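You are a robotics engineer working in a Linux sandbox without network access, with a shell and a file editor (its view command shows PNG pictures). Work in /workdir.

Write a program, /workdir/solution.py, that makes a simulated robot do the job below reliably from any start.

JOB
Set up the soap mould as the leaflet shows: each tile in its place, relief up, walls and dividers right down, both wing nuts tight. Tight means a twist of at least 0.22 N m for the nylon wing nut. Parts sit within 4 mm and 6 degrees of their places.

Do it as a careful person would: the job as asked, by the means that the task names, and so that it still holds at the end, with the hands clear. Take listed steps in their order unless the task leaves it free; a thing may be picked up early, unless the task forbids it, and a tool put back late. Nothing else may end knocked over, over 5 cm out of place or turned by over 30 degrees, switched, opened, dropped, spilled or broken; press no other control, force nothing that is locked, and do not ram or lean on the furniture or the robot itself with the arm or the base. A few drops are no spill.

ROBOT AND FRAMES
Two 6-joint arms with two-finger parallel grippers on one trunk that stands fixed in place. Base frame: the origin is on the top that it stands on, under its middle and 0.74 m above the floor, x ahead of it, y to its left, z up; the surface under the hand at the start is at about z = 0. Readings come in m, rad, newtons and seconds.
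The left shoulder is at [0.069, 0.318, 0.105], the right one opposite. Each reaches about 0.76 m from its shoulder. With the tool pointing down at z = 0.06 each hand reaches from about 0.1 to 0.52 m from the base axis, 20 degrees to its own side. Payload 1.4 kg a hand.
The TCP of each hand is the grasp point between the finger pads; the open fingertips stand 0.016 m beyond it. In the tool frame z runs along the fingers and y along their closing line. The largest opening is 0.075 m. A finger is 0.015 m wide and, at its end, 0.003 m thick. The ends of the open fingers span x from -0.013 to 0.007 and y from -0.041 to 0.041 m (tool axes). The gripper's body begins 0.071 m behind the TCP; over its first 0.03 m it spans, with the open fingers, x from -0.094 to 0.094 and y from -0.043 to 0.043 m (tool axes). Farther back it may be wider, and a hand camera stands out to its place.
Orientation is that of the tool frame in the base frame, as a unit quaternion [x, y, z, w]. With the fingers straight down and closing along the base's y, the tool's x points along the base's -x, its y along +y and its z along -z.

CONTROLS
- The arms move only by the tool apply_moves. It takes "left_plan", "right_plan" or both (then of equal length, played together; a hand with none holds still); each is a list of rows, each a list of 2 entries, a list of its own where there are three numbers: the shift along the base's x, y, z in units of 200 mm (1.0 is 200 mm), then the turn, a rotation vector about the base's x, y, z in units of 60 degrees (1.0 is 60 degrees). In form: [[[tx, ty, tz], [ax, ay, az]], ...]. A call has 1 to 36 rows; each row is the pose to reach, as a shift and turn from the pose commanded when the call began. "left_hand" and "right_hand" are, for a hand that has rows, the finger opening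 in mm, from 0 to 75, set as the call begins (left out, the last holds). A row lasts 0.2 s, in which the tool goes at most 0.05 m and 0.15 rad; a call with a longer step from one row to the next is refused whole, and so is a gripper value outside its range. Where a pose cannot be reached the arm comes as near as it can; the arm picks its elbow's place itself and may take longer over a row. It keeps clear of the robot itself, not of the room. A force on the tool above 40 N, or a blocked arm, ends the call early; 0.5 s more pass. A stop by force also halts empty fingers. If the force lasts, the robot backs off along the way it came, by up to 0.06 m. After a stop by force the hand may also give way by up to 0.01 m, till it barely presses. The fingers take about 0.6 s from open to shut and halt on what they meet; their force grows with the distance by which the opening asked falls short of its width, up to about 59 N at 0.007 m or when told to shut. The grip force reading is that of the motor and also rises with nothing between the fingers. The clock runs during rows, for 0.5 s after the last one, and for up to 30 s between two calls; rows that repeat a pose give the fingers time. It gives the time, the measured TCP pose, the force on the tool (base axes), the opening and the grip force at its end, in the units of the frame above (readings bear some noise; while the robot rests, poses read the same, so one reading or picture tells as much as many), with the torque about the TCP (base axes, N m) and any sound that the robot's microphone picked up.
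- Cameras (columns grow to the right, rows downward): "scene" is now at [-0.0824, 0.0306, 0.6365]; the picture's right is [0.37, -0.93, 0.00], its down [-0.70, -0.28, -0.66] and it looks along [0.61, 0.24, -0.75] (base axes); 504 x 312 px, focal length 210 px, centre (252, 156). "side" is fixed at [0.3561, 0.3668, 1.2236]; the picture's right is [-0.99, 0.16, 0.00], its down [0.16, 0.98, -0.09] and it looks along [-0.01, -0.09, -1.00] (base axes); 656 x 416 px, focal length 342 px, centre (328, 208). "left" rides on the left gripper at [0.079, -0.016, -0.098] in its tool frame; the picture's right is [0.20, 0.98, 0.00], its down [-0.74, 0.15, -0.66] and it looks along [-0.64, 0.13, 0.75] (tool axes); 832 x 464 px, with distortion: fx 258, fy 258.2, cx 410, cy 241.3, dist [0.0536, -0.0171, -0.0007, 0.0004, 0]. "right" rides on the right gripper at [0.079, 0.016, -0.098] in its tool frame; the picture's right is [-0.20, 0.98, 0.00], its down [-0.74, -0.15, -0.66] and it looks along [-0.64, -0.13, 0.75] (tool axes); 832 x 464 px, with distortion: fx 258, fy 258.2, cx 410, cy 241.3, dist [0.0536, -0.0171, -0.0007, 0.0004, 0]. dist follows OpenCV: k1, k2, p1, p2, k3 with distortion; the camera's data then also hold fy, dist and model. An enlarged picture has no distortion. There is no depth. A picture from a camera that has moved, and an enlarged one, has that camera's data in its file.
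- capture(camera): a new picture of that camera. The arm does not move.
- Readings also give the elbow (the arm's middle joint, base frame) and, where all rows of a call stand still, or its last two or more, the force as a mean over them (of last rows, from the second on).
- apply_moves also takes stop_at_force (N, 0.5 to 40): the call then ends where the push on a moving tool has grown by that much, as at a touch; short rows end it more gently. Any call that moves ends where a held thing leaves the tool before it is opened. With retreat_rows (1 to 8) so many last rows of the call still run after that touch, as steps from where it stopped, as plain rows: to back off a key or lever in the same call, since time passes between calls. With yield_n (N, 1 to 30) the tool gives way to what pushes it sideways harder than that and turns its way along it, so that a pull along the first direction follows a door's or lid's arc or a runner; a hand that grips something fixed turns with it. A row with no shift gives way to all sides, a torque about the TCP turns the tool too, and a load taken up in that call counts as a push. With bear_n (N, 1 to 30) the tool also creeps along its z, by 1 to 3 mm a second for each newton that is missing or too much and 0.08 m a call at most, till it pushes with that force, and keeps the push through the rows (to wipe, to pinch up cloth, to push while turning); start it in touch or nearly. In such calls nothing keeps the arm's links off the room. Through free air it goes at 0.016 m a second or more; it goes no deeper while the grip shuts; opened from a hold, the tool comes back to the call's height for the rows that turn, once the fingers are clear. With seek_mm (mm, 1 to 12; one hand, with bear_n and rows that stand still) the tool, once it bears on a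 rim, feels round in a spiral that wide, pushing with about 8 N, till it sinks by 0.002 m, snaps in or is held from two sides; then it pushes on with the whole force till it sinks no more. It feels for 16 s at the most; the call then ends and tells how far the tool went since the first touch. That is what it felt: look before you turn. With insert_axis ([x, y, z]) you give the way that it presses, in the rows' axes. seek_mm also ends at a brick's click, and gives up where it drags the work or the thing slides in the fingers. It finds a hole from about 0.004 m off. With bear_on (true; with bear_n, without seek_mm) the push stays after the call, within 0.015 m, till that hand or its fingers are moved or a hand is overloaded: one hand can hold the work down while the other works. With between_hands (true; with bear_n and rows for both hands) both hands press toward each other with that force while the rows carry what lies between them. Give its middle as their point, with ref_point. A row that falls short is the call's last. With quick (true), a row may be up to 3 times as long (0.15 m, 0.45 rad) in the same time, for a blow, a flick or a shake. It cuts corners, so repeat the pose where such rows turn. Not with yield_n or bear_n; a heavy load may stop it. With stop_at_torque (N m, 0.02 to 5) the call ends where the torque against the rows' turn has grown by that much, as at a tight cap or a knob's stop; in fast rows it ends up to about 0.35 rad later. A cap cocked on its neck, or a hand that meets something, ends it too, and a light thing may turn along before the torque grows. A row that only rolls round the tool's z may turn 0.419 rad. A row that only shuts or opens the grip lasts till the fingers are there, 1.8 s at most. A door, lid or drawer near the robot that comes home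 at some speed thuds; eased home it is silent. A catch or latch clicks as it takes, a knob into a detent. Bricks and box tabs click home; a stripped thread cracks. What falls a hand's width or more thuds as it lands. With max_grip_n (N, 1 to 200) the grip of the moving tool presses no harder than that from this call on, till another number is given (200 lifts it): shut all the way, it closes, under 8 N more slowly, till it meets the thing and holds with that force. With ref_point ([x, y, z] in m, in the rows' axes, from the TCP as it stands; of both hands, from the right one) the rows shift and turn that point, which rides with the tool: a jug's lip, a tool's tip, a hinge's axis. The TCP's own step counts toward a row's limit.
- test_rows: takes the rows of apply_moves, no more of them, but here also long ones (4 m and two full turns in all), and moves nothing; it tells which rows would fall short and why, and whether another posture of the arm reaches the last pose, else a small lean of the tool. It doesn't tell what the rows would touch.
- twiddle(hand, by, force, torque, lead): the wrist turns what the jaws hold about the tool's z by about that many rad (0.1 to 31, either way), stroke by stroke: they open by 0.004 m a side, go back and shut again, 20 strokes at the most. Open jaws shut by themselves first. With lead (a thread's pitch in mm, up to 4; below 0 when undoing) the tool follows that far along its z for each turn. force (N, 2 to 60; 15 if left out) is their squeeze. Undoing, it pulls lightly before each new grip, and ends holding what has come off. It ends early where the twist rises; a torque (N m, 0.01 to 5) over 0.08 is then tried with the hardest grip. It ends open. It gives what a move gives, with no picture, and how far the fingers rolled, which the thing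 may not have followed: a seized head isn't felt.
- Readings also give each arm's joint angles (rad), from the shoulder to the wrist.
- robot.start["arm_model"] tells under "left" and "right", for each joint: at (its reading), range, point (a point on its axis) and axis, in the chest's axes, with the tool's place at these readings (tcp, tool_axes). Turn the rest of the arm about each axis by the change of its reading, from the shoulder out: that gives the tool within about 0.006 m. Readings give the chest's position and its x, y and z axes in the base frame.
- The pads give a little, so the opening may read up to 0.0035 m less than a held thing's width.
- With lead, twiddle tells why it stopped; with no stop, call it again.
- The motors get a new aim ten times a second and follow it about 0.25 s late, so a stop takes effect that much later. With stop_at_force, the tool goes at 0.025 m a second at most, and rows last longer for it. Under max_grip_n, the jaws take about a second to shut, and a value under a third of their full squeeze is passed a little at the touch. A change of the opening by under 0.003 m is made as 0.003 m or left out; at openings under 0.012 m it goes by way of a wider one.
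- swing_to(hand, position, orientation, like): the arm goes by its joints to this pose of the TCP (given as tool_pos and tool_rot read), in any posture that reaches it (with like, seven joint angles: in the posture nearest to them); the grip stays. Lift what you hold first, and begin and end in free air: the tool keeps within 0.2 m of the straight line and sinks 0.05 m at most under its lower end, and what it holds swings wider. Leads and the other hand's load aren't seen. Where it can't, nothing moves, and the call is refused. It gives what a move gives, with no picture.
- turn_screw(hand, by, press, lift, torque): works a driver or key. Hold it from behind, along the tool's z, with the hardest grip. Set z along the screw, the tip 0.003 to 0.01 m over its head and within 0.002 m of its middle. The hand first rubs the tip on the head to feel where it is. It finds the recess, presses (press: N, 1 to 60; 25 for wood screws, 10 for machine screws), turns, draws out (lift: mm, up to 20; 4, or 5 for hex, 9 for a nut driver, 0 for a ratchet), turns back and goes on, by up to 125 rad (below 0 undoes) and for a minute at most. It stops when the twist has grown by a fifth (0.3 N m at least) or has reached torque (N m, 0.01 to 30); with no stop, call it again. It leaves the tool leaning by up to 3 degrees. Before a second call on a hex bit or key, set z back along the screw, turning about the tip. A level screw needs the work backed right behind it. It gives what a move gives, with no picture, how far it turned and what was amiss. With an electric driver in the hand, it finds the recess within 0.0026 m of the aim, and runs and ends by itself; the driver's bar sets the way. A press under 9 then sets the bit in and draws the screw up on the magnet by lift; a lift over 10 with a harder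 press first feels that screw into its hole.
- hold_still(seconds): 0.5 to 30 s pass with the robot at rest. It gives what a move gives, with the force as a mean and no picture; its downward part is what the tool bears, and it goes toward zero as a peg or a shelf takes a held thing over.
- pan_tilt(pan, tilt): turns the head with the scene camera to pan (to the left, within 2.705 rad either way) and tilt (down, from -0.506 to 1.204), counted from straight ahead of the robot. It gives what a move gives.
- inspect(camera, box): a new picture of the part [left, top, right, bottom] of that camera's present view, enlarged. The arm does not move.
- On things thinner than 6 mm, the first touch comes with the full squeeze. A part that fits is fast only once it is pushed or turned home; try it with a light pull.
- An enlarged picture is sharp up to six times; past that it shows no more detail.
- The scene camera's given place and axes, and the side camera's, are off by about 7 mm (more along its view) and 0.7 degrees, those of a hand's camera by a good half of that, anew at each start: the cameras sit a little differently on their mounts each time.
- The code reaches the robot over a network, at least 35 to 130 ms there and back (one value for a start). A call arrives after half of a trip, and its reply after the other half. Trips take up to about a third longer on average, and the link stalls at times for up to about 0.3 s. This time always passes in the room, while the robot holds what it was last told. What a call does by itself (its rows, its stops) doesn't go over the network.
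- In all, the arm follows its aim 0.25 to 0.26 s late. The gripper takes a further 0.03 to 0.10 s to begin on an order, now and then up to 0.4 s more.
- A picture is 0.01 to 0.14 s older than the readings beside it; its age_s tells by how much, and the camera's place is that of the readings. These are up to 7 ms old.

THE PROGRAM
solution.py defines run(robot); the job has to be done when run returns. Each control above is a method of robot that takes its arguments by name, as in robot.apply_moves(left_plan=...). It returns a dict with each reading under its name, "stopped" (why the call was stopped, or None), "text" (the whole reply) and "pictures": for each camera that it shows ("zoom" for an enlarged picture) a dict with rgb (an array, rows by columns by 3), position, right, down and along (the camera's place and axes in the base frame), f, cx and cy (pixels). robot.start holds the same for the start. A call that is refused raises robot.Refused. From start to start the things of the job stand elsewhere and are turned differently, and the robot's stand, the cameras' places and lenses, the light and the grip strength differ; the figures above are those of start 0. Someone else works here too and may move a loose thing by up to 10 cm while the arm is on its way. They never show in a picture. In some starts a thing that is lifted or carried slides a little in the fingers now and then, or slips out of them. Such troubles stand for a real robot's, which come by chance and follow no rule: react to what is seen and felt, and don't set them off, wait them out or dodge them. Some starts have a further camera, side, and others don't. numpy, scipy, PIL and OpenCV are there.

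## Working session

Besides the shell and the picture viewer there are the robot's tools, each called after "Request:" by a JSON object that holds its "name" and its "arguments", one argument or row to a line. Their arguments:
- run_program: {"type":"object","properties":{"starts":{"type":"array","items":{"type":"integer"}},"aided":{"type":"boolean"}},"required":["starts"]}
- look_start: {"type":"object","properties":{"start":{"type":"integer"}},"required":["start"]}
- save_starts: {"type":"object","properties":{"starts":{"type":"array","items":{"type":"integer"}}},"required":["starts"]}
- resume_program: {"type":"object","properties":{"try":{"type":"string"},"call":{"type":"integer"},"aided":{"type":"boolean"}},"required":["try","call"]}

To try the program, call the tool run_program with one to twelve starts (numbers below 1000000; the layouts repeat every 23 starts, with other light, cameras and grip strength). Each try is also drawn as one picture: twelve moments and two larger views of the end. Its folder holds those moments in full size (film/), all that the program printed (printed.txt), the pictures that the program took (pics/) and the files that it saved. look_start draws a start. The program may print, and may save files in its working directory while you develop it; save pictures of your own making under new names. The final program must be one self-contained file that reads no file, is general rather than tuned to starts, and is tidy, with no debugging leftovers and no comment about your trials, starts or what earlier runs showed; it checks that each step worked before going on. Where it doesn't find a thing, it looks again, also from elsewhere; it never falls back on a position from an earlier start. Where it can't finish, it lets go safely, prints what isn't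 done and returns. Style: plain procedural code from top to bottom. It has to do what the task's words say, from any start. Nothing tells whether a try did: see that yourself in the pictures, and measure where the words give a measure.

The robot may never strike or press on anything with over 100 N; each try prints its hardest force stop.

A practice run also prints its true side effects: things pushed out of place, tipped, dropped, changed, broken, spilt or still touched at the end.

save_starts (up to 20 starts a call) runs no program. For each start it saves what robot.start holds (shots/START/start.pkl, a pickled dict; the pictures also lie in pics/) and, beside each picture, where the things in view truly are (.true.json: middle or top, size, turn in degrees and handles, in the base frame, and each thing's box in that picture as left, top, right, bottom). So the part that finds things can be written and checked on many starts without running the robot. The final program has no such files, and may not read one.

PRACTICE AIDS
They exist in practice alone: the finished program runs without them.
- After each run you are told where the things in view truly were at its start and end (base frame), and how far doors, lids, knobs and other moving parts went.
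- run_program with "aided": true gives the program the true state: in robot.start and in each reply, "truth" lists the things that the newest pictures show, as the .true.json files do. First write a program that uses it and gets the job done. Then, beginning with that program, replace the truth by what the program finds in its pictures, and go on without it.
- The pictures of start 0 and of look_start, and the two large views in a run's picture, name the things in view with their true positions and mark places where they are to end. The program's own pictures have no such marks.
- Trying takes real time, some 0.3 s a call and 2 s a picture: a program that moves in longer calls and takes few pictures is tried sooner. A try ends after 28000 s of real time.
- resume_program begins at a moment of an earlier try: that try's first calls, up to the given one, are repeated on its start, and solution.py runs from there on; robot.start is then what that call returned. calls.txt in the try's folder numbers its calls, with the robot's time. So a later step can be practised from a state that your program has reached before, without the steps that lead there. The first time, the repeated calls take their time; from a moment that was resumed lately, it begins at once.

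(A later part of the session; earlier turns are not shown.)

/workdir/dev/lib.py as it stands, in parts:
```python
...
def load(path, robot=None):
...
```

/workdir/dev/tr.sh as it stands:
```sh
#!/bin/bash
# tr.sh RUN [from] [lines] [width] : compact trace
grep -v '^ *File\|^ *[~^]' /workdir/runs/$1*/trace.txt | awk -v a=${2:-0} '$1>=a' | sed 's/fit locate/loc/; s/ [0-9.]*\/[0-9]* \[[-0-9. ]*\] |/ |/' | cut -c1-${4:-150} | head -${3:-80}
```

```bash
cd /workdir; sed -n 505,560p runs/065_start160/trace.txt | cut -c1-220; python3 -c "
import json
L=json.load(open('dev/layouts.json'))
print(type(L)); 
x=L['22'] if isinstance(L,dict) else L[22]
print(x)
"; ls runs/065_start160 | head -100 | tr '\n' ' '
```

```text
711 lower [-0.5 -0.2 6.7 -0.1 0.2 -0.1] z 22.3 F[0 -1 6] lag[0 1 -8]
712 set_jaws left 0.0 -> 13.3 50.0 at [513.4 105.9 22. ] F[1 0 3] lag[-5 -2 -8]
717 line_up [-0.1 -0.3 -0.2 -0.1 0. -0.1] F[1 0 0] lag[-2 0 -5]
718 lower [-0.5 1. 0.9 -0.2 0.1 0.1] z 21.4 F[1 -1 0] lag[-1 -1 -6]
720 set_jaws left 60.0 -> 60.2 0.0 at [388.9 162.4 21.5] F[1 0 0] lag[0 0 1]
721 ==== take_stock t=1210 real=1025 placed=16 599MB
734 fit find_group x1 head 0.90/2526 [0.1 -0.1 -0.7 0. 0.1 0. ] | base 0.87/621 [-2. 1. 0.1 0.1 0. -0.1] | nut 2 0.73/78 [0. 0. 1.3 0.6 -0.2 1.5]
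734 find_group base 0.9003210456558087
734 out_of_place []
734 out_of_place []
734 survey 2 views nut 1:0.82[386 166 7]
734 best_guess nut 1 head 11 0.90 [386 165 7] up[-11. 99. 0.] yaw 93 1s
734 fit guess_head x40 
738 best_guess nut 1 left 10 0.69 [385 164 11] up[2. 88. -47.] yaw 97 2s
738 fit guess_left x34 
738 ==== next_move t=1237 real=1047 placed=16 599MB
738 plan_move nut 1 left gNone rough cost 0.4 [377 154 11]
740 fit sight x3 left 0.27/118 [0. 0. 2.4 0. 0. 0. ] | nut 1 0.29/118 [0.6 -0.1 -0.1 -1.1 0.8 1. ]
740 sight SETBACK the nut is not where it was seen
740 !!!! the nut is not where it was seen
740 ==== take_stock t=1250 real=1056 placed=16 599MB
753 fit find_group x1 head 0.89/2546 [0.1 -0.1 -0.8 0. 0.1 0. ] | nut 2 0.73/82 [0. 0.1 0.2 0.2 -0.5 -0.5]
753 find_group base 0.8941145438536614
753 out_of_place []
753 out_of_place []
753 survey 2 views nut 1:0.83[385 167 7]
753 best_guess nut 1 head 11 0.98 [386 165 7] up[5. 100. 0.] yaw 93 1s
753 fit guess_head x40 
757 best_guess nut 1 left 10 0.70 [385 164 11] up[0. 88. -47.] yaw 96 2s
757 fit guess_left x34 
757 ==== next_move t=1275 real=1079 placed=16 599MB
757 plan_move nut 1 left gNone rough cost 1.1 [384 169 11]
759 fit sight x3 left 0.20/107 [0. 0. 0.1 0. 0. 0. ] | nut 1 0.22/107 [-1.2 0.9 0. -1.4 0.3 -4.4]
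759 sight SETBACK the nut is not where it was seen
759 !!!! the nut is not where it was seen
759 ==== take_stock t=1288 real=1088 placed=16 599MB
772 fit find_group x1 head 0.89/2532 [0.1 -0.1 -0.8 0. 0.1 0. ] | nut 2 0.73/83 [0. 0. 0. 0.6 -0.4 0.3]
772 find_group base 0.8936766576358524
772 out_of_place []
772 out_of_place []
772 survey 2 views nut 1:0.79[386 160 7]
772 best_guess nut 1 head 11 0.96 [386 165 7] up[7. 100. 0.] yaw 92 1s
772 fit guess_head x41 
776 best_guess nut 1 left 12 0.73 [385 164 11] up[2. 88. -47.] yaw 97 3s
776 fit guess_left x42 
776 ==== next_move t=1317 real=1111 placed=16 599MB
776 plan_move nut 1 left gNone rough cost 0.3 [377 154 11]
778 fit sight x3 left 0.30/107 [0. 0. 2.1 0. 0. 0. ] | nut 1 0.33/107 [0.1 0.4 -0.1 -2.9 1. -1.5]
778 sight SETBACK the nut is not where it was seen
778 !!!! the nut is not where it was seen
778 ==== take_stock t=1330 real=1121 placed=16 599MB
791 fit find_group x1 head 0.89/2546 [0.1 -0.1 -0.7 0. 0.1 0. ] | nut 2 0.71/81 [0. 0. 0.3 0.7 -0.6 -0.2]
791 find_group base 0.8903128921008309
791 out_of_place []
791 out_of_place []
791 survey 2 views nut 1:0.79[386 166 7]
<class 'dict'>
[{'name': 'clamp cleat', 'centre': [0.273, 0.494, 0.012], 'size': [0.03, 0.156, 0.024], 'yaw': -83.0, 'tilt': 0, 'foot_top_z': [0.0, 0.024], 'box': [679, -27, 870, 153]}, {'name': 'clamp cleat', 'centre': [0.483, 0.456, 0.012], 'size': [0.03, 0.156, 0.024], 'yaw': -82.0, 'tilt': 0, 'foot_top_z': [0.0, 0.024], 'box': [526, 187, 607, 289]}, {'name': 'end block', 'centre': [0.291, -0.534, 0.025], 'size': [0.03, 0.102, 0.05], 'yaw': 128.0, 'tilt': 0, 'foot_top_z': [0.0, 0.05]}, {'name': 'end block', 'centre': [0.441, -0.51, 0.025], 'size': [0.03, 0.102, 0.05], 'yaw': 61.0, 'tilt': 0, 'foot_top_z': [0.0, 0.05]}, {'name': 'flower tile', 'centre':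 [0.313, -0.158, 0.007], 'size': [0.067, 0.047, 0.015], 'yaw': -130.0, 'tilt': 0, 'foot_top_z': [0.0, 0.015]}, {'name': 'flower tile', 'centre': [0.631, -0.262, 0.007], 'size': [0.067, 0.047, 0.015], 'yaw': -24.0, 'tilt': 0, 'foot_top_z': [0.0, 0.015]}, {'name': 'leaf tile', 'centre': [0.339, -0.344, 0.007], 'size': [0.067, 0.047, 0.015], 'yaw': 0.0, 'tilt': 0, 'foot_top_z': [0.0, 0.015]}, {'name': 'leaf tile', 'centre': [0.476, -0.132, 0.007], 'size': [0.067, 0.047, 0.015], 'yaw': -111.0, 'tilt': 0, 'foot_top_z': [0.0, 0.015], 'box': [-50, 167, -44, 181]}, {'name': 'long divider', 'centre': [0.359, 0.329, 0.03], 'size': [0.223, 0.004, 0.05], 'yaw': 4.0, 'tilt': 0, 'foot_top_z': [0.005, 0.055], 'box': [434, -27, 530, 263]}, {'name': 'mould base', 'centre': [0.289, 0.016, 0.047], 'size': [0.304, 0.156, 0.094], 'yaw': -175.0, 'tilt': 0, 'foot_top_z': [0.0, 0.094], 'box': [-48, -27, 165, 156]}, {'name': 'short divider', 'centre': [0.286, 0.372, 0.03], 'size': [0.111, 0.004, 0.05], 'yaw': 4.0, 'tilt': 0, 'foot_top_z': [0.005, 0.055], 'box': [541, -28, 654, 111]}, {'name': 'short divider', 'centre': [0.426, 0.381, 0.03], 'size': [0.111, 0.004, 0.05], 'yaw': 4.0, 'tilt': 0, 'foot_top_z': [0.005, 0.055], 'box': [489, 133, 554, 244]}, {'name': 'side wall', 'centre': [0.322, 0.168, 0.025], 'size': [0.28, 0.014, 0.05], 'yaw': 3.0, 'tilt': 0, 'foot_top_z': [0.0, 0.05], 'box': [130, -27, 275, 221]}, {'name': 'side wall', 'centre': [0.293, 0.249, 0.025], 'size': [0.28, 0.014, 0.05], 'yaw': 16.0, 'tilt': 0, 'foot_top_z': [0.0, 0.05], 'box': [335, -27, 403, 209]}, {'name': 'sun tile', 'centre': [0.527, -0.254, 0.007], 'size': [0.067, 0.047, 0.015], 'yaw': -26.0, 'tilt': 0, 'foot_top_z': [0.0, 0.015]}, {'name': 'sun tile', 'centre': [0.299, -0.247, 0.007], 'size': [0.067, 0.047, 0.015],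 'yaw': 15.0, 'tilt': 0, 'foot_top_z': [0.0, 0.015]}]
calls.txt film film.png fit_0027_anchored.jpg fit_0027_find_group.jpg fit_0031_fingertips_seen.jpg fit_0034_anchored.jpg fit_0036_anchored.jpg fit_0038_anchored.jpg fit_0040_anchored.jpg fit_0042_anchored.jpg fit_0044_anchored.jpg fit_0046_anchored.jpg fit_0049_anchored.jpg fit_0051_anchored.jpg fit_0055_fingertips_seen.jpg fit_0058_anchored.jpg fit_0060_anchored.jpg fit_0062_anchored.jpg fit_0064_anchored.jpg fit_0066_anchored.jpg fit_0068_anchored.jpg fit_0070_anchored.jpg fit_0072_anchored.jpg fit_0074_anchored.jpg fit_0074_find_group.jpg fit_0076_sight.jpg fit_0085_locate.jpg fit_0093_locate.jpg fit_0095_sight.jpg fit_0104_locate.jpg fit_0115_locate.jpg fit_0117_sight.jpg fit_0126_locate.jpg fit_0134_locate.jpg fit_0136_sight.jpg fit_0144_locate.jpg fit_0154_locate.jpg fit_0156_sight.jpg fit_0165_locate.jpg fit_0178_locate.jpg fit_0180_sight.jpg fit_0212_find_group.jpg fit_0212_guess_head.jpg fit_0216_guess_right.jpg fit_0218_sight.jpg fit_0227_locate.jpg fit_0240_locate.jpg fit_0243_sight.jpg fit_0251_locate.jpg fit_0258_locate.jpg fit_0267_locate.jpg fit_0273_locate.jpg fit_0275_sight.jpg fit_0286_locate.jpg fit_0299_locate.jpg fit_0308_locate.jpg fit_0314_locate.jpg fit_0318_sight.jpg fit_0326_locate.jpg fit_0340_locate.jpg fit_0343_sight.jpg fit_0353_locate.jpg fit_0369_locate.jpg fit_0372_sight.jpg fit_0382_locate.jpg fit_0393_locate.jpg fit_0398_locate.jpg fit_0403_locate.jpg fit_0407_locate.jpg fit_0413_locate.jpg fit_0415_sight.jpg fit_0423_locate.jpg fit_0429_locate.jpg fit_0433_locate.jpg fit_0437_locate.jpg fit_0440_locate.jpg fit_0445_locate.jpg fit_0447_sight.jpg fit_0455_locate.jpg fit_0459_locate.jpg fit_0462_locate.jpg fit_0465_locate.jpg fit_0471_locate.jpg fit_0476_locate.jpg fit_0478_sight.jpg fit_0487_locate.jpg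 fit_0498_locate.jpg fit_0500_sight.jpg fit_0510_locate.jpg fit_0525_locate.jpg fit_0527_sight.jpg fit_0546_sight.jpg fit_0555_locate.jpg fit_0564_locate.jpg fit_0570_read_nut.jpg fit_0579_read_nut.jpg fit_0587_read_nut.jpg fit_0594_read_nut.jpg fit_0601_read_nut.jpg 
```

```bash
cd /workdir; cat src/9_nuts.py; cat src/8_handling.py
```

```text
# ---------------------------------------------------------------- screwing a nut down

# Half open, the fingers straddle the nut's hub and push both wings round; wide open, they clear the wings.
STRADDLE, CLEAR_OF_WINGS = 0.019, 0.062
STROKE, WING_LAG, RAISED, ASKEW = np.radians(200), 0.56, 0.009, np.radians(3)
TIGHT = 0.36


def stroke_poses(stroke, yaws):
    R = stroke["lean"] @ rz(yaws) @ DOWN
    return pose(R, stroke["centre"] - R @ [-0.002, -0.001, 0.016])


def plan_stroke(job, name):
    """The arm, its lean and its first and last heading for a stroke to the right about the nut's stud."""
    around, yaws, options = obstacles(job, [name]), np.arange(72) * np.pi / 36, []
    centre = apply(job["poses"]["base"], np.r_[job["placed"][name][:2, 3], (CLEAT_TOP + 6.5) / 1000])
    leans = [np.zeros(3)] + [rz(way * np.pi / 4) @ [size, 0, 0] for size in (0.07, 0.14, 0.2) for way in range(8)]
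    for arm in ARMS:
        for lean in leans:
            stroke = {"arm": arm, "centre": centre, "lean": rot(lean),
                      "trim": np.zeros(6), "press": -0.001, "idle": [0.08], "snug": False}
            tools = stroke_poses(stroke, yaws)
            q, margin = joints_for(job, arm, tools)
            room = clearance(shift(0, 0, RAISED) @ tools, hand_balls(arm, CLEAR_OF_WINGS), around)
            margin = np.minimum(margin, 20 * np.minimum(room, room_for_arm(job, arm, q, around)))
            worst = np.min([np.roll(margin, k) for k in range(round(STROKE / yaws[1]) + 1)], 0)
            merit, first = min(worst.max(), 0.14) - 0.25 * norm(lean), yaws[worst.argmax()]
            tried = sum(arm == other["arm"] and norm(rotvec(other["lean"]) - lean) < 0.1
                        for other in job["failed"].get("stroke", []))
            options += [(merit - 0.2 * tried, dict(stroke, first=first, last=first - STROKE))] * int(merit > -0.15)
    if not options:
        raise Setback("no hand has room to turn the wing nut")
    return best_of(options)[1]


def stroke_yaw(job, stroke):
    """The hand's present heading, counted on from the middle of the stroke."""
    middle_yaw = (stroke["first"] + stroke["last"]) / 2
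    return middle_yaw + heading(rz(-middle_yaw) @ stroke["lean"].T @ aim(job, stroke["arm"])[:3, :3] @ DOWN)


def too_high(job, stroke):
    return (tool(job, stroke["arm"]) - stroke_poses(stroke, stroke_yaw(job, stroke)))[2, 3]


def sweep(job, stroke, yaw, jaws=None, lift=0.0, **options):
    """Sets the jaws, then turns the hand about the stud to a heading. Shortens a stroke that is out of reach."""
    arm, start = stroke["arm"], stroke_yaw(job, stroke)
    yaws = np.linspace(start, yaw, int(abs(yaw - start) / 0.13) + 2)
    path = list(joints_for(job, arm, pose(p=stroke["trim"][:3] + [0, 0, lift]) @ stroke_poses(stroke, yaws))[0])
    stopped = play(job, arm, [job["command"][arm]] * (0 if jaws is None else 4) + path, jaws, **options)
    if stopped != OUT_OF_REACH:
        return stopped
    end = "last" if yaw < start else "first"
    stroke[end] = stroke_yaw(job, stroke) + 0.05 * np.sign(start - yaw)
    if stroke["first"] - stroke["last"] < 1.8:
        job["failed"].setdefault("stroke", []).append(stroke)
        raise Setback(f"the {arm} hand has too little room to turn the wing nut")
    return sweep(job, stroke, stroke[end], lift=lift)


def open_up(job, stroke):
    """Takes the fingers off the wings, and opens them wide only where a leaning hand's lower tip misses the cleat."""
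    sweep(job, stroke, stroke_yaw(job, stroke), STRADDLE + 0.012, RAISED)
    set_jaws(job, stroke["arm"], CLEAR_OF_WINGS)


def on_stud(job, seat, height, yaw):
    """The pose of a nut on the stud of a seat, so high over the cleat."""
    return pose(rz(yaw), apply(job["poses"]["base"], np.r_[seat[:2, 3], CLEAT_TOP / 1000 + height]))


def read_nut(job, arm, name):
    """Fits where the hand is, and how far the nut has turned and sunk on its stud. Gives its height over the cleat."""
    view = look(job, arm, outline(job, name, margin=0.02))
    scene, before = scene_now(job)
    others = [other for other in mould(job) if other != name]
    calibrated = tool_for(dict(job, joint_error=job["calibration"]), arm, joints(job, arm))
    likely = nudged(calibrated, offset(before[arm], calibrated) * [1, 1, 0.5, 0, 0, 1])
    priors = [prior(arm, None, likely, (3, 3, 1.5), (0.15, 0.15, 0.5))]
    priors += [belief(job, other, before) for other in others[1:]]
    for spread in (0, 3, 8):
        poses = (search([view], scene, before, [arm], set(others), spread, spread / 10, before[name])
                 if spread else before)
        result, tries = fit([view], scene, poses, priors, set(others)), []
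        for turn, height in [(turn, height) for turn in (0, 0.8, -0.8, 1.6) for height in (0.0015, 0.005)]:
            if turn == 0 or best_of(tries)[0] < 0.8:
                poses = dict(result["poses"],
                             **{name: on_stud(job, job["placed"][name], height, heading(before[name]) + turn)})
                poses = search([view], scene, poses, [name], {name}, (0.3, 0.3, 1.2), (0.5, 0.5, 15))
                alone = fit([view], scene, poses, [belief(job, name, poses)], {name}, (4, 3), 3.0)
                tries.append((shows(job, alone, name), alone))
        merit, alone = best_of(tries)
        if min(merit, total_share(result, others)) > 0.6 - 0.1 * (spread == 8):
            adopt(job, alone, others + [name], arm)
            return (inv(job["poses"]["base"]) @ job["poses"][name])[2, 3] - CLEAT_TOP / 1000
    raise Setback("the wing nut is not seen on its stud")


def turn_nut(job, stroke, snug):
    """Takes the nut round to the stroke's end, in small steps once it is snug. Gives True as soon as it is tight."""
    arm, jaws, press = stroke["arm"], STRADDLE, stroke["press"]
    for _ in range(40):
        if snug:
            press = np.clip(press + too_high(job, stroke) / 2, -0.003, 0.012)
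            yaw = max(stroke_yaw(job, stroke) - 0.13 * (jaws is None), stroke["last"])
            stopped = sweep(job, stroke, yaw, jaws, -press)
        else:
            stopped = sweep(job, stroke, stroke["last"], jaws, -press, stop_at_torque=0.2)
        torque, jaws = job["now"][arm + "_wrist_torque"][2], None
        twist = torque - np.median(stroke["idle"])
        if norm(offset(aim(job, arm), tool(job, arm))[:2] - stroke["trim"][:2]) > 0.013:
            raise Setback("the fingers have slid off the wing nut")
        if twist > TIGHT and (job["now"][arm + "_finger_force"] > 6 or twist > TIGHT + 0.2):
            return True
        if stroke_yaw(job, stroke) < stroke["last"] + 0.02:
            break
        snug |= "torque" in (stopped or "")
    stroke["press"] = np.clip(press + 0.6 * (too_high(job, stroke) + 0.001), -0.004, 0.006)
    stroke["snug"] = twist > 0.13
    stroke["idle"] += [torque] * (not stroke["snug"])
    return False


def askew_cleat(job, name):
    """The cleat under a nut, if it has been dragged round and has not defied being set square; else None."""
    for cleat, seat in job["placed"].items():
        if job["kind"][cleat] == "cleat" and seat[0, 3] * job["placed"][name][0, 3] > 0:
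            swung = heading(inv(job["poses"]["base"]) @ job["poses"][cleat])
            if abs(np.sin(swung)) > ASKEW and job["squared"].count(cleat) < 3:
                return cleat
    return None


def square_up(job, name):
    """Swings a cleat back about its stud, by shutting the fingers on it where it should be."""
    job["squared"].append(name)
    seat, around = job["placed"][name], obstacles(job, [name])
    goal, far_out = job["poses"]["base"] @ seat, np.abs(GRASPS["cleat"]["tool"][:, 1, 3]) > 0.035
    costs = grasp_costs(job, name, goal, around, only=np.array([far_out & GRASPS["cleat"]["upright"]] * len(ARMS)))
    if np.isfinite(costs.min()):
        grasp = grasp_at("cleat", *np.unravel_index(costs.argmin(), costs.shape))
        arm, jaws = grasp["arm"], grasp["width"] + 0.024
        travel_to(job, arm, goal @ grasp["tool"] @ BACK_OFF, jaws)
        locate(job, arm, name, goal)
        job["poses"][name] = job["poses"]["base"] @ seat
        grip(job, name, grasp)
        job["held"] = None
        set_jaws(job, arm, jaws)
        glide(job, arm, [aim(job, arm) @ BACK_OFF], step=0.008)
        locate(job, arm, name, goal)


def screw_down(job, name):
    """Turns a nut that sits on its stud, stroke by stroke, till it is tight or has dragged the cleat askew."""
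    stroke = plan_stroke(job, name)
    arm = stroke["arm"]
    travel_to(job, arm, shift(0, 0, 0.03) @ stroke_poses(stroke, stroke["first"]), CLEAR_OF_WINGS)
    job["doubted"].add(name)
    height = read_nut(job, arm, name)
    job["doubted"].remove(name)
    stroke["trim"] = lag(job, arm)
    for n in range(24):
        if askew_cleat(job, name):
            move_by(job, arm, z=0.04)
            return
        behind = (heading(job["poses"][name]) - stroke["first"]) % np.pi
        yaw = stroke["first"] + (behind - np.pi) * (behind > (1.75 if n else 0.6))
        sweep(job, stroke, yaw, lift=RAISED if n else 0.03)
        start = stroke_poses(stroke, stroke_yaw(job, stroke))
        start[2, 3] += abs(start[2, 1]) * CLEAR_OF_WINGS / 2
        line_up(job, arm, start, stroke["centre"][None], 0.0015, trim=stroke["trim"] if n else None)
        stroke["trim"] = lag(job, arm)
        tight = turn_nut(job, stroke, stroke["snug"] or height < 0.0013)
        job["poses"][name] = pose(rz(heading(tool(job, arm)) + WING_LAG), job["poses"][name][:3, 3])
        open_up(job, stroke)
        if tight:
            height = min(height, read_nut(job, arm, name))
            if height < 0.0025:
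                job["tight"].add(name)
                break
            sweep(job, stroke, stroke["first"], STRADDLE)
            open_up(job, stroke)
        sweep(job, stroke, stroke["first"], lift=RAISED)
        height = min(height, read_nut(job, arm, name))
    move_by(job, arm, z=0.04)
    if name not in job["tight"]:
        raise Setback("the wing nut does not go down to the cleat")

# ---------------------------------------------------------------- taking and placing

def yaw_spread(kind, mm):
    return np.degrees(mm / 1000 / norm(SHAPES[kind]["box"][1, :2]))


def sight(job, arm, name):
    """Fits a part that is about to be taken, and where the hand truly is, to a picture from that hand."""
    kind = job["kind"][name]
    view = look(job, arm, outline(job, name, margin=0.012))
    scene, before = scene_now(job)
    frame, roll = pose(rz(heading(before[name])), before[name][:3, 3]), 12 if lies_flat(kind, before[name]) else 0.3
    tries = []
    for mm in (3, 1.5, 8):
        if job["held"]:
            poses = search([view], scene, before, [name], {name}, mm, 0.7 * mm)
            lying = prior(name, None, poses[name], 4, 3)
        else:
            poses = search([view], scene, before, [name], {name}, (mm, mm, 1),
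                           (0.3, roll, yaw_spread(kind, mm * 0.7)), frame)
            poses[name] = right_way_round([view], scene, poses, name, kind)
            sunk = apply(before[name], middle(kind))[2] - apply(poses[name], middle(kind))[2]
            lying = belief(job, name, dict(poses, **{name: shift(0, 0, sunk) @ poses[name]}))
        result = fit([view], scene, poses, [belief(job, arm, poses), lying], {name})
        tries.append((shows(job, result, name), result))
        if tries[-1][0] > 0.7:
            break
    merit, result = best_of(tries)
    if merit > (0.5 if kind == "nut" else 0.4):
        return adopt(job, result, [name], arm)
    raise Setback(f"the {kind} is not where it was seen")


def grip(job, name, grasp):
    """Brings the open fingers around a part that has just been sighted, and shuts them on it."""
    kind, arm, T = job["kind"][name], grasp["arm"], job["poses"][name]
    target = as_gripped(kind, T) @ grasp["tool"]
    low = lies_flat(kind, T) or outline(job, name)[:, 2].max() < 0.008
    if low:
        line_up(job, arm, shift(0, 0, 0.008) @ target, target[None, :3, 3], 0.001)
        lower(job, arm, shift(0, 0, -0.004) @ target)
    else:
        near = target @ shift(0, 0, -0.02)
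        line_up(job, arm, near, near[None, :3, 3], 0.0012, target[:3, 2])
        reach(job, arm, target, step=0.006, stop_at_force=18)
        for _ in range(4):
            error = offset(target, tool(job, arm))[:3]
            if max(abs(error[2]), abs(error @ target[:3, 2])) > 0.0015:
                reach(job, arm, target, step=0.006, stop_at_force=18)
    if norm(offset(target, tool(job, arm))[:3] * [1, 1, 0.65 if low else 1]) > 0.005:
        raise Setback(f"the fingers do not get around the {kind}")
    set_jaws(job, arm, 0)
    width, rough = opening(job, arm), grasp["index"] is None
    if width < 0.001 or not (rough or -0.005 < width - grasp["width"] < 0.002):
        raise Setback(f"the fingers shut to {width * 1000:.1f} mm on the {kind}")
    slip = offset(inv(tool(job, arm)) @ target, np.eye(4)) * [1, 0, 1, 0, 1, 0]
    in_hand = inv(tool(job, arm)) @ T if rough else nudged(np.eye(4), slip) @ inv(grasp["tool"])
    least_opening = max(width - 0.008, width / 3) * (0.15 if rough else 1)
    job["held"] = dict(grasp, name=name, in_hand=in_hand, checked=False, setbacks=0, least_opening=least_opening)


def pick(job, plan):
    """Takes the part and lifts it, unless it is a wall that needs just a push. Gives False if a new plan is needed."""
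    name, grasp = plan["name"], plan["grasp"]
    kind, arm, planned = job["kind"][name], grasp["arm"], job["poses"][name]
    target = as_gripped(kind, planned) @ grasp["tool"]
    travel_to(job, arm, target @ BACK_OFF, jaws_for(arm, target, grasp["width"], obstacles(job, [name])))
    job["doubted"].add(name)
    if on_mould(job, name):
        locate(job, arm, name, planned)
    else:
        sight(job, arm, name)
    if apart(kind, planned, job["poses"][name]) < 0.008:
        grip(job, name, grasp)
    job["doubted"].remove(name)
    if not job["held"]:
        return False
    if kind == "wall" and "seat" in plan and sits_in(job, name, plan["seat"], 0.002):
        return True
    lift = 0.03
    if on_mould(job, name):
        lift = np.clip(STUD_TOP / 1000 - outline(job, name)[:, 2].min(), lift,
                       ENTRY[kind] + 0.01 + lift * (kind in TILES + ("nut",)))
    stopped = glide(job, arm, [shift(0, 0, lift) @ tool(job, arm)], step=0.01)
    if stopped:
        raise Setback(f"lifting the {kind} was stopped: {stopped}")
    return True


def on_mould(job, name):
    """Whether some of a part lies over the mould's base."""
    points = apply(inv(job["poses"]["base"]) @ job["poses"][name], SHAPES[job["kind"][name]]["points"])
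    return (np.abs(points[:, :2]) < SHAPES["base"]["box"][1, :2] - 0.003).all(1).any()


def hand_over(job, plan):
    """Holds the part out, has the other hand take it, and lets go."""
    name, given, grasp = plan["name"], job["held"], plan["next grasp"]
    giver, taker, back = given["arm"], grasp["arm"], shift(0, 0, -HAND_OVER_BACK)
    travel_to(job, giver, plan["goal"] @ inv(given["in_hand"]))
    travel_to(job, taker, job["poses"][name] @ grasp["tool"] @ back, grasp["width"] + HAND_OVER_GAP)
    sight(job, taker, name)
    grip(job, name, grasp)
    set_jaws(job, giver, given["width"] + HAND_OVER_GAP)
    glide(job, giver, [aim(job, giver) @ back], step=0.008)
    rest(job, giver)


def locate(job, arm, name, goal):
    """Fits the hand, the mould and a part that is held or just put down to pictures from the hand and the head."""
    held = job["held"] is not None
    scene, before = scene_now(job)
    points = np.vstack([outline(job, name, goal, 0.012), outline(job, name, before[name])])
    face(job, np.vstack([outline(job, "base"), points]))
    along = (points - goal[:3, 3]) @ goal[:3, 0]
    groups = [points[along < 0], points[along > 0]] if np.ptp(along) > 0.2 else [points]
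    views = [look(job, arm, points)] + [look(job, "head", group) for group in groups]
    if job["kind"][name] == "nut":
        views.append(look(job, arm, outline(job, "base")))
    scene, before = scene_now(job)
    bodies = [other for other in mould(job) if other != name] + [name]
    priors = [belief(job, body, before) for body in [arm, "head"] + bodies]
    tries = []
    for spread in (0, 1, 3, 6):
        poses = before
        if spread:
            poses = search(views[:1], scene, poses, [arm] + [name] * held,
                           set(bodies[:-1]), 1.5 * spread, 0.2 * spread, frame=goal)
            poses = search(views, scene, poses, [name], {name}, np.multiply(spread, (2, 0.3, 2) if held else 1.5),
                           np.multiply(spread, (0.5, 2.5, 0.5) if held else 1.5), frame=poses[arm] if held else None)
        result = fit(views, scene, poses, priors, set(bodies))
        tries.append((min(shows(job, result, name), total_share(result, bodies[:-1])) - 0.01 * spread, result))
        if tries[-1][0] > (0.6 if spread else 0.7):
            break
    merit, result = best_of(tries)
    if merit < 0.4:
        raise Setback(f"the {job['kind'][name]} or the mould is not where it should be")
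    adopt(job, result, bodies, arm)


def placed_of(job, kind):
    return [job["poses"][name] for name in job["placed"] if job["kind"][name] == kind]


def wall_faces(job, goal):
    """For each wall, how far to the side of an end block's seat its inner face stands."""
    ends = [(k * STUD_X / 1000, -0.007, 0.025) for k in (-1, 1)]
    return {name: min(apply(inv(goal) @ job["poses"][name], ends), key=norm)[1]
            for name in job["placed"] if job["kind"][name] == "wall"}


def aimed(job, goal, kind, T):
    """Where to take a part that is at T and goes to goal, allowing for how the walls, grooves and slots stand."""
    if kind == "block" and T[2, 3] - goal[2, 3] < ENTRY[kind] - 0.003:
        return goal @ shift(0, np.clip(1.5 * sum(wall_faces(job, goal).values()), -0.0015, 0.0015), 0)
    if kind not in DIVIDERS:
        return goal
    to_goal = inv(goal)
    if kind == "long divider":
        ends = np.array([apply(to_goal @ T, (-0.0125, 0, 0.04)) for T in placed_of(job, "block")])
        by_blocks, by_walls = ends[:, 0].mean(), np.mean([(to_goal @ T)[0, 3] for T in placed_of(job, "wall")])
        along = np.clip(by_walls, by_blocks - 0.0005, by_blocks + 0.0005)
    else:
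        def nearest(T, y):
            return min(apply(to_goal @ T, [(k * GROOVE_X / 1000, y, 0.04) for k in (-1, 1)]), key=lambda p: abs(p[1]))
        slot = nearest(placed_of(job, "long divider")[0], 0)
        ends, along = np.array([nearest(T, -0.0045) for T in placed_of(job, "wall")] + [slot]), slot[0]
    slope, across = np.polyfit(ends[:, 0], ends[:, 1], 1)
    return goal @ pose(rz(slope), (along, across, 0))


def scrub(job, arm, kind, size):
    """Rubs and rocks the held part, along and across itself, while it bears lightly on what it has caught on."""
    start, t = aim(job, arm), np.arange(1, 37) / 36
    T, half = start @ job["held"]["in_hand"], SHAPES[kind]["box"][1, :2]
    long, short, up = T[:3, half.argmax()], T[:3, half.argmin()], np.array([0, 0, 1])
    rock, swivel = np.cross(up, long) * 0.6 * (kind != "nut") / max(half.max(), 0.05), up * 0.5 / max(half.max(), 0.08)
    phases = 2 * np.pi * np.outer(t, (3, 3, 4, 2.5)) + [0, np.pi / 2, 0, 0]
    waves = size * np.minimum(4 * np.minimum(t, 1 - t), 1)[:, None] * np.sin(phases)
    rows = [pose(p=a * long + c * short) @ turned(start, rot(b * rock + d * swivel), apply(T, middle(kind)))
            for a, b, c, d in waves]
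    play(job, arm, joints_for(job, arm, np.array(rows))[0])


def let_go(job):
    """Opens the fingers and draws them back along their length."""
    held = job["held"]
    name, arm = held["name"], held["arm"]
    T = tool(job, arm)
    job["poses"][name], job["held"] = T @ held["in_hand"], None
    job["doubted"].add(name)
    set_jaws(job, arm, jaws_for(arm, T, held["width"], obstacles(job, [name])))
    glide(job, arm, [aim(job, arm) @ BACK_OFF], step=0.008)


def misfit(kind, T, goal):
    """How far a part's corners lie beside, and above, where they would be at the goal."""
    corners = corners_of(SHAPES[kind]["box"])
    gap = apply(T, corners) - apply(nearest_alike(kind, goal, T), corners)
    return norm(gap[:, :2]).max(), gap[:, 2].max()


def next_stop(kind, top):
    """The height at which to look whether the part has got past the next edge."""
    ahead = [height for height in CATCHES[kind] if top > height - 0.0045]
    return max(min(ahead[0], top) - 0.006, 0) if ahead and kind != "wall" else 0


def work_in(job, arm, name, on_base):
    """Brings the held part from over its seat right down into it, edge by edge, and tries again where it catches."""
    kind, rng = job["kind"][name], np.random.default_rng(job["setbacks"])
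    stop, trim, misses, jams, unsure = None, None, 0, 0, True
    while misses < 10:
        if unsure:
            locate(job, arm, name, job["poses"]["base"] @ on_base)
            job["held"]["checked"] = True
        T = tool(job, arm) @ job["held"]["in_hand"]
        goal = aimed(job, job["poses"]["base"] @ on_base, kind, T)
        target, top = goal @ inv(job["held"]["in_hand"]), misfit(kind, T, goal)[1]
        beside = stop is not None and norm(offset(T, goal)[:2]) > (0.003 if kind == "nut" else 0.006)
        caught = beside or (stop is not None and top > stop + 0.004)
        past_last_edge = (top < CATCHES[kind][-1] - 0.0005
                          and norm(offset(T, goal)[:2]) < (0.0015 if kind in ("nut", "wall") else 0.003))
        if stop == 0 and (not caught or misses >= 2 and past_last_edge):
            return
        on_walls = caught and kind == "block" and abs(top - CATCHES[kind][1]) < 0.005
        misses, jams = misses + caught, jams + on_walls
        if jams == 3:
            faces = wall_faces(job, job["poses"]["base"] @ on_base)
            del job["placed"][min(faces, key=lambda wall: abs(faces[wall]))]
            raise Setback("a wall stands too far in for the end block")
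        if caught and misses % 2 and not (beside or on_walls):
            scrub(job, arm, kind, 0.003 if kind == "nut" else 0.006)
        else:
            if caught or stop is None:
                lift = 0.008 + beside * max(ENTRY[kind] - top, 0)
                top = ENTRY[kind] + 0.004 if beside else top
                over = shift(0, 0, min(top + 0.002, ENTRY[kind]) + 0.004)
                target = pose(p=np.r_[rng.normal(size=2) * 0.0006 * (misses > 2), 0]) @ target
                if caught:
                    glide(job, arm, [nudged(shift(0, 0, lift) @ tool(job, arm), trim)], step=0.006)
                bore_first = kind in ("block", "cleat", "nut") and top > ENTRY[kind] - 0.004
                feet = apply(over @ goal, corners_of(SHAPES[kind]["box"] * [1, 1, 0]) * (not bore_first))
                line_up(job, arm, over @ target, feet, 0.0005 if kind in DIVIDERS + ("nut",) else 0.0008, trim=trim)
                trim = lag(job, arm)
            stop = next_stop(kind, top)
        above = lower(job, arm, shift(0, 0, stop - 0.002 * (stop == 0)) @ target, press=2.5 if kind == "nut" else 4)
        unsure = above > 0.003 + 0.002 * (stop == 0) or kind in DIVIDERS + ("wall", "nut")
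    raise Setback(f"the {kind} does not go in")


def push_outward(job, arm, name, seat):
    """Sets a wall that is down right against the base's rim, to leave room for the end blocks."""
    for push in (0.009, 0.011, 0.013):
        goal, T = job["poses"]["base"] @ seat, tool(job, arm)
        wall = nearest_alike("wall", T @ job["held"]["in_hand"], goal)
        if push > 0.01 and apply(inv(goal) @ wall, [(-0.13, 0, 0), (0.13, 0, 0)])[:, 1].min() > -0.0005:
            return
        square = turned(T, rz(heading(goal @ inv(wall))), T[:3, 3])
        eased = nudged(shift(0, 0, 0.003) @ square, job["hanging"]["lag"])
        for share in (0, 0.35, 0.7, 1):
            glide(job, arm, [pose(p=share * push * goal[:3, 1]) @ eased], step=0.003)
            eased[2, 3] -= 1.5 * max(tool(job, arm)[2, 3] - T[2, 3] - 0.001, 0)
        if lower(job, arm, pose(p=0.003 * goal[:3, 1] - [0, 0, 0.001]) @ square) > 0.0035:
            work_in(job, arm, name, inv(job["poses"]["base"]) @ nearest_alike("wall", goal, T @ job["held"]["in_hand"]))
        locate(job, arm, name, goal)


def put_in(job, plan):
    name, arm, seat = plan["name"], plan["grasp"]["arm"], plan["seat"]
    kind, on_base = job["kind"][name], inv(job["poses"]["base"]) @ plan["goal"]
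    if kind != "wall" or not sits_in(job, name, seat, 0.002):
        clear_of_studs = shift(-0.1 * seat[0, 3] * (kind in TILES), 0,
                               ENTRY[kind] + (0.032 if kind == "long divider" else 0.018))
        travel_to(job, arm, job["poses"]["base"] @ clear_of_studs @ on_base @ inv(job["held"]["in_hand"]))
        work_in(job, arm, name, on_base)
    if kind == "wall":
        push_outward(job, arm, name, seat)
    ease_off(job, arm, 0.003 * (kind == "wall") * (job["poses"]["base"] @ seat)[:3, 1])
    let_go(job)
    job["placed"][name], job["poses"][name] = seat, job["poses"]["base"] @ on_base
    if kind != "nut":
        locate(job, arm, name, job["poses"][name])
        if not sits_in(job, name, seat):
            raise Setback(f"the {kind} is not right down in its place")
    job["doubted"].remove(name)
    job["failed"].pop(kind, None)


def sits_in(job, name, seat, slack=0.0):
    kind, T = job["kind"][name], inv(job["poses"]["base"]) @ job["poses"][name]
    if kind == "nut":
        return norm(offset(T, seat)[:2]) < 0.005 and T[2, 2] > 0.9 and abs(T[2, 3] - seat[2, 3]) < 0.01
    beside, above = misfit(kind, T, seat)
    return beside < 0.0035 + slack and above < 0.0025 + slack


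def put_down(job, plan):
    """Stands the held part on the bench, to take it again in another way."""
    name, arm = plan["name"], plan["grasp"]["arm"]
    target = plan["goal"] @ inv(job["held"]["in_hand"])
    travel_to(job, arm, shift(0, 0, 0.025) @ target)
    line_up(job, arm, shift(0, 0, 0.012) @ target, target[None, :3, 3], 0.002)
    lower(job, arm, shift(0, 0, -0.002) @ target, press=2.5)
    ease_off(job, arm)
    let_go(job)
    job["poses"][name] = levelled(job["kind"][name], job["poses"][name])[0]
    if "rough" not in plan:
        job["doubted"].remove(name)
```

```bash
cd /workdir; dev/tr.sh 065_start160 520 130 170 | grep -v 'read_nut\|line_up \[' | head -90; ls runs/065_start160/fit_07[0-9]* runs/065_start160/fit_06[89]*
```

```text
520 lower [-0.3 -0.4 1.7 -0.4 -0.4 -0.1] z 89.4 F[0 -1 5] lag[1 -2 -8]
520 misfit cleat [0.7 0.4] [-0.2 -0.6 -0.2 -0.4 -0.3 -0.1]
522 set_jaws left 48.0 -> 48.3 0.0 at [400.8 25.7 89.7] F[0 1 0] lag[-1 -1 1]
525 loc x1 left | cleat 2 0.84/418 [-0.2 -0.1 0.1 0. -0.3 -0.2]
525 misfit cleat [0.6 0.2] [-0.2 -0.1 0.1 0. -0.3 -0.2]
525 ==== next_move t=804 real=707 placed=15 599MB
525 plan_move nut 2 left g81 bench cost 8.4 [130 -154 7]
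527 fit sight x1 left | nut 2 0.82/109 [-0.2 0.4 -0.1 2.4 0.7 0.2]
530 lower [-1. 0.8 4.6 0.1 0.3 0.1] z 18.7 F[3 0 7] lag[-1 -1 -13]
531 set_jaws left 0.0 -> 36.7 50.0 at [490.1 41.3 18.6] F[2 0 6] lag[-3 -1 -13]
540 lower [0.7 -0.2 1. -0.5 -0.3 0. ] z 18.2 F[0 2 1] lag[-2 0 -7]
542 set_jaws left 56.0 -> 55.8 0.0 at [144.8 -161.9 19.1] F[0 0 -1] lag[-1 0 0]
543 ==== next_move t=834 real=727 placed=15 599MB
543 plan_move nut 2 right g89 seat cost 5.2 [156 0 88]
546 fit sight x1 right | nut 2 0.70/114 [0. 0.1 0. -2. 3.1 0.1]
549 lower [-0.8 0.5 8.4 0.2 0.3 -0.4] z 21.1 F[-1 -4 11] lag[-2 0 -11]
550 set_jaws right 0.0 -> 37.1 49.9 at [145. -162.7 20.8] F[0 -3 10] lag[-2 -2 -10]
555 loc x1 right | nut 2 0.91/184 [1.9 -0.1 -1.8 -3.3 -1.4 -3.3]
555 misfit nut [5.7 26.7] [-3.7 2.1 26.4 -1.2 0.5 4.1]
561 lower [-0.4 -0.4 2.1 0.2 -0.1 -0.1] z 108.9 F[0 -2 6] lag[0 0 -7]
564 loc x1 right | nut 2 0.91/183 [0.1 0.2 0. -1.1 0.6 0. ]
564 misfit nut [0.5 0.5] [0. 0. 0.3 0.3 -0.6 0.8]
566 set_jaws right 56.0 -> 56.1 0.0 at [156.9 -12.4 109. ] F[1 -1 0] lag[0 0 1]
567 ==== next_move t=876 real=759 placed=16 599MB
567 plan_stroke left [0. 0. 0.] 20
575 turn_nut False 0.06 idle 0.07 left 0.00 of 3.49 grip 1.1 19.0 off [1.3 -1.5 -3.5] F[1 0 1] lag[-3 2 1]
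577 set_jaws left 62.0 -> 62.2 0.2 at [158. -0.2 103.9] F[-1 0 -1] lag[-1 -2 6]
583 turn_nut False 0.06 idle 0.06 left 0.00 of 3.49 grip 2.6 18.4 off [0.3 -1.6 2.4] F[1 -2 2] lag[0 2 0]
585 set_jaws left 62.0 -> 62.2 0.1 at [157.9 -0.3 106.9] F[0 0 0] lag[1 -2 7]
590 turn_nut False 0.05 idle 0.06 left 0.00 of 3.49 grip 1.8 19.0 off [0.1 -2.4 0.5] F[0 -2 2] lag[0 3 0]
592 set_jaws left 62.0 -> 62.2 0.1 at [158. -1. 106.9] F[0 0 -2] lag[0 -1 7]
597 turn_nut False 0.07 idle 0.06 left 0.00 of 3.49 grip 1.5 19.0 off [0.1 -2.1 0. ] F[0 -3 1] lag[0 2 0]
599 set_jaws left 62.0 -> 61.9 0.1 at [157.3 -1.2 108. ] F[0 0 0] lag[1 -1 6]
604 turn_nut False 0.07 idle 0.07 left 0.00 of 3.49 grip 2.4 19.0 off [-0.4 -2.2 -1.3] F[0 -3 1] lag[1 3 1]
606 set_jaws left 62.0 -> 61.9 0.0 at [157.3 -0.2 107.8] F[0 0 -1] lag[1 -2 6]
611 turn_nut False 0.05 idle 0.06 left 0.00 of 3.49 grip 1.2 18.7 off [0.3 -1.8 -0.8] F[0 -2 2] lag[0 3 0]
613 set_jaws left 62.0 -> 61.9 0.0 at [157.7 -0.4 107.6] F[0 -1 0] lag[1 -1 6]
618 turn_nut False 0.07 idle 0.07 left 0.00 of 3.49 grip 2.4 19.4 off [-0.2 -1.7 -1.4] F[0 0 1] lag[0 2 1]
620 set_jaws left 62.0 -> 62.6 0.0 at [157.2 -1.4 108.1] F[0 -1 -1] lag[1 -2 6]
625 turn_nut False 0.06 idle 0.06 left 0.00 of 3.49 grip 1.0 19.0 off [0. -2. -0.9] F[0 0 1] lag[0 2 1]
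627 set_jaws left 62.0 -> 62.2 0.0 at [157.6 -1.8 108.7] F[0 0 -2] lag[1 -1 6]
632 turn_nut False 0.06 idle 0.06 left 0.00 of 3.49 grip 0.9 19.0 off [0.5 -1.2 -1.1] F[1 -2 1] lag[-1 2 1]
634 set_jaws left 62.0 -> 61.9 0.1 at [157.6 -1. 107.9] F[0 -1 -1] lag[1 -1 6]
639 turn_nut False 0.06 idle 0.06 left 0.00 of 3.49 grip 0.9 18.7 off [0.2 -1.3 -0.2] F[1 -2 1] lag[0 2 1]
641 set_jaws left 62.0 -> 61.9 0.1 at [157.6 -0.4 108.4] F[-1 1 -1] lag[1 -2 6]
646 turn_nut False 0.07 idle 0.06 left 0.00 of 3.49 grip 1.4 18.7 off [1.4 -0.9 -1.3] F[0 1 -1] lag[-1 1 1]
648 set_jaws left 62.0 -> 61.5 0.0 at [158.4 -1.8 110.8] F[0 0 -1] lag[1 -1 4]
680 turn_nut False 0.07 idle 0.06 left 0.00 of 3.49 grip 0.7 18.7 off [-0.2 -1.3 0. ] F[1 -3 0] lag[1 2 2]
682 set_jaws left 62.0 -> 61.5 0.0 at [157.2 -0.5 107.2] F[-1 0 -1] lag[2 -2 7]
701 turn_nut True 0.47 idle 0.06 left 1.68 of 3.49 grip 14.3 20.4 off [-0.1 1.9 -0.2] F[0 1 0] lag[1 -2 -1]
703 set_jaws left 62.0 -> 62.6 0.0 at [157.6 2.2 112.7] F[-1 1 0] lag[0 -2 2]
705 ==== next_move t=1178 real=1005 placed=16 599MB
705 plan_move nut 1 left gNone rough cost 1.7 [376 154 7]
707 fit sight x1 left | nut 1 0.84/93 [4. -1.1 -0.2 -1.5 0.4 -1.1]
711 lower [-0.5 -0.2 6.7 -0.1 0.2 -0.1] z 22.3 F[0 -1 6] lag[0 1 -8]
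712 set_jaws left 0.0 -> 13.3 50.0 at [513.4 105.9 22. ] F[1 0 3] lag[-5 -2 -8]
718 lower [-0.5 1. 0.9 -0.2 0.1 0.1] z 21.4 F[1 -1 0] lag[-1 -1 -6]
720 set_jaws left 60.0 -> 60.2 0.0 at [388.9 162.4 21.5] F[1 0 0] lag[0 0 1]
721 ==== take_stock t=1210 real=1025 placed=16 599MB
734 fit find_group x1 head | base 0.87/621 [-2. 1. 0.1 0.1 0. -0.1] | nut 2 0.73/78 [0. 0. 1.3 0.6 -0.2 1.5]
734 find_group base 0.9003210456558087
734 out_of_place []
734 out_of_place []
734 survey 2 views nut 1:0.82[386 166 7]
734 best_guess nut 1 head 11 0.90 [386 165 7] up[-11. 99. 0.] yaw 93 1s
734 fit guess_head x40 
738 best_guess nut 1 left 10 0.69 [385 164 11] up[2. 88. -47.] yaw 97 2s
738 fit guess_left x34 
738 ==== next_move t=1237 real=1047 placed=16 599MB
738 plan_move nut 1 left gNone rough cost 0.4 [377 154 11]
740 fit sight x3 left | nut 1 0.29/118 [0.6 -0.1 -0.1 -1.1 0.8 1. ]
740 sight SETBACK the nut is not where it was seen
740 !!!! the nut is not where it was seen
740 ==== take_stock t=1250 real=1056 placed=16 599MB
753 fit find_group x1 head | nut 2 0.73/82 [0. 0.1 0.2 0.2 -0.5 -0.5]
753 find_group base 0.8941145438536614
753 out_of_place []
753 out_of_place []
753 survey 2 views nut 1:0.83[385 167 7]
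753 best_guess nut 1 head 11 0.98 [386 165 7] up[5. 100. 0.] yaw 93 1s
753 fit guess_head x40 
757 best_guess nut 1 left 10 0.70 [385 164 11] up[0. 88. -47.] yaw 96 2s
757 fit guess_left x34 
runs/065_start160/fit_0684_read_nut.jpg
runs/065_start160/fit_0704_read_nut.jpg
runs/065_start160/fit_0707_sight.jpg
runs/065_start160/fit_0734_find_group.jpg
runs/065_start160/fit_0734_guess_head.jpg
runs/065_start160/fit_0738_guess_left.jpg
runs/065_start160/fit_0740_sight.jpg
runs/065_start160/fit_0753_find_group.jpg
runs/065_start160/fit_0753_guess_head.jpg
runs/065_start160/fit_0757_guess_left.jpg
runs/065_start160/fit_0759_sight.jpg
runs/065_start160/fit_0772_find_group.jpg
runs/065_start160/fit_0772_guess_head.jpg
runs/065_start160/fit_0776_guess_left.jpg
runs/065_start160/fit_0778_sight.jpg
runs/065_start160/fit_0791_find_group.jpg
runs/065_start160/fit_0791_guess_head.jpg
runs/065_start160/fit_0795_guess_left.jpg
runs/065_start160/fit_0797_sight.jpg
runs/065_start160/fit_0799_sight.jpg
```

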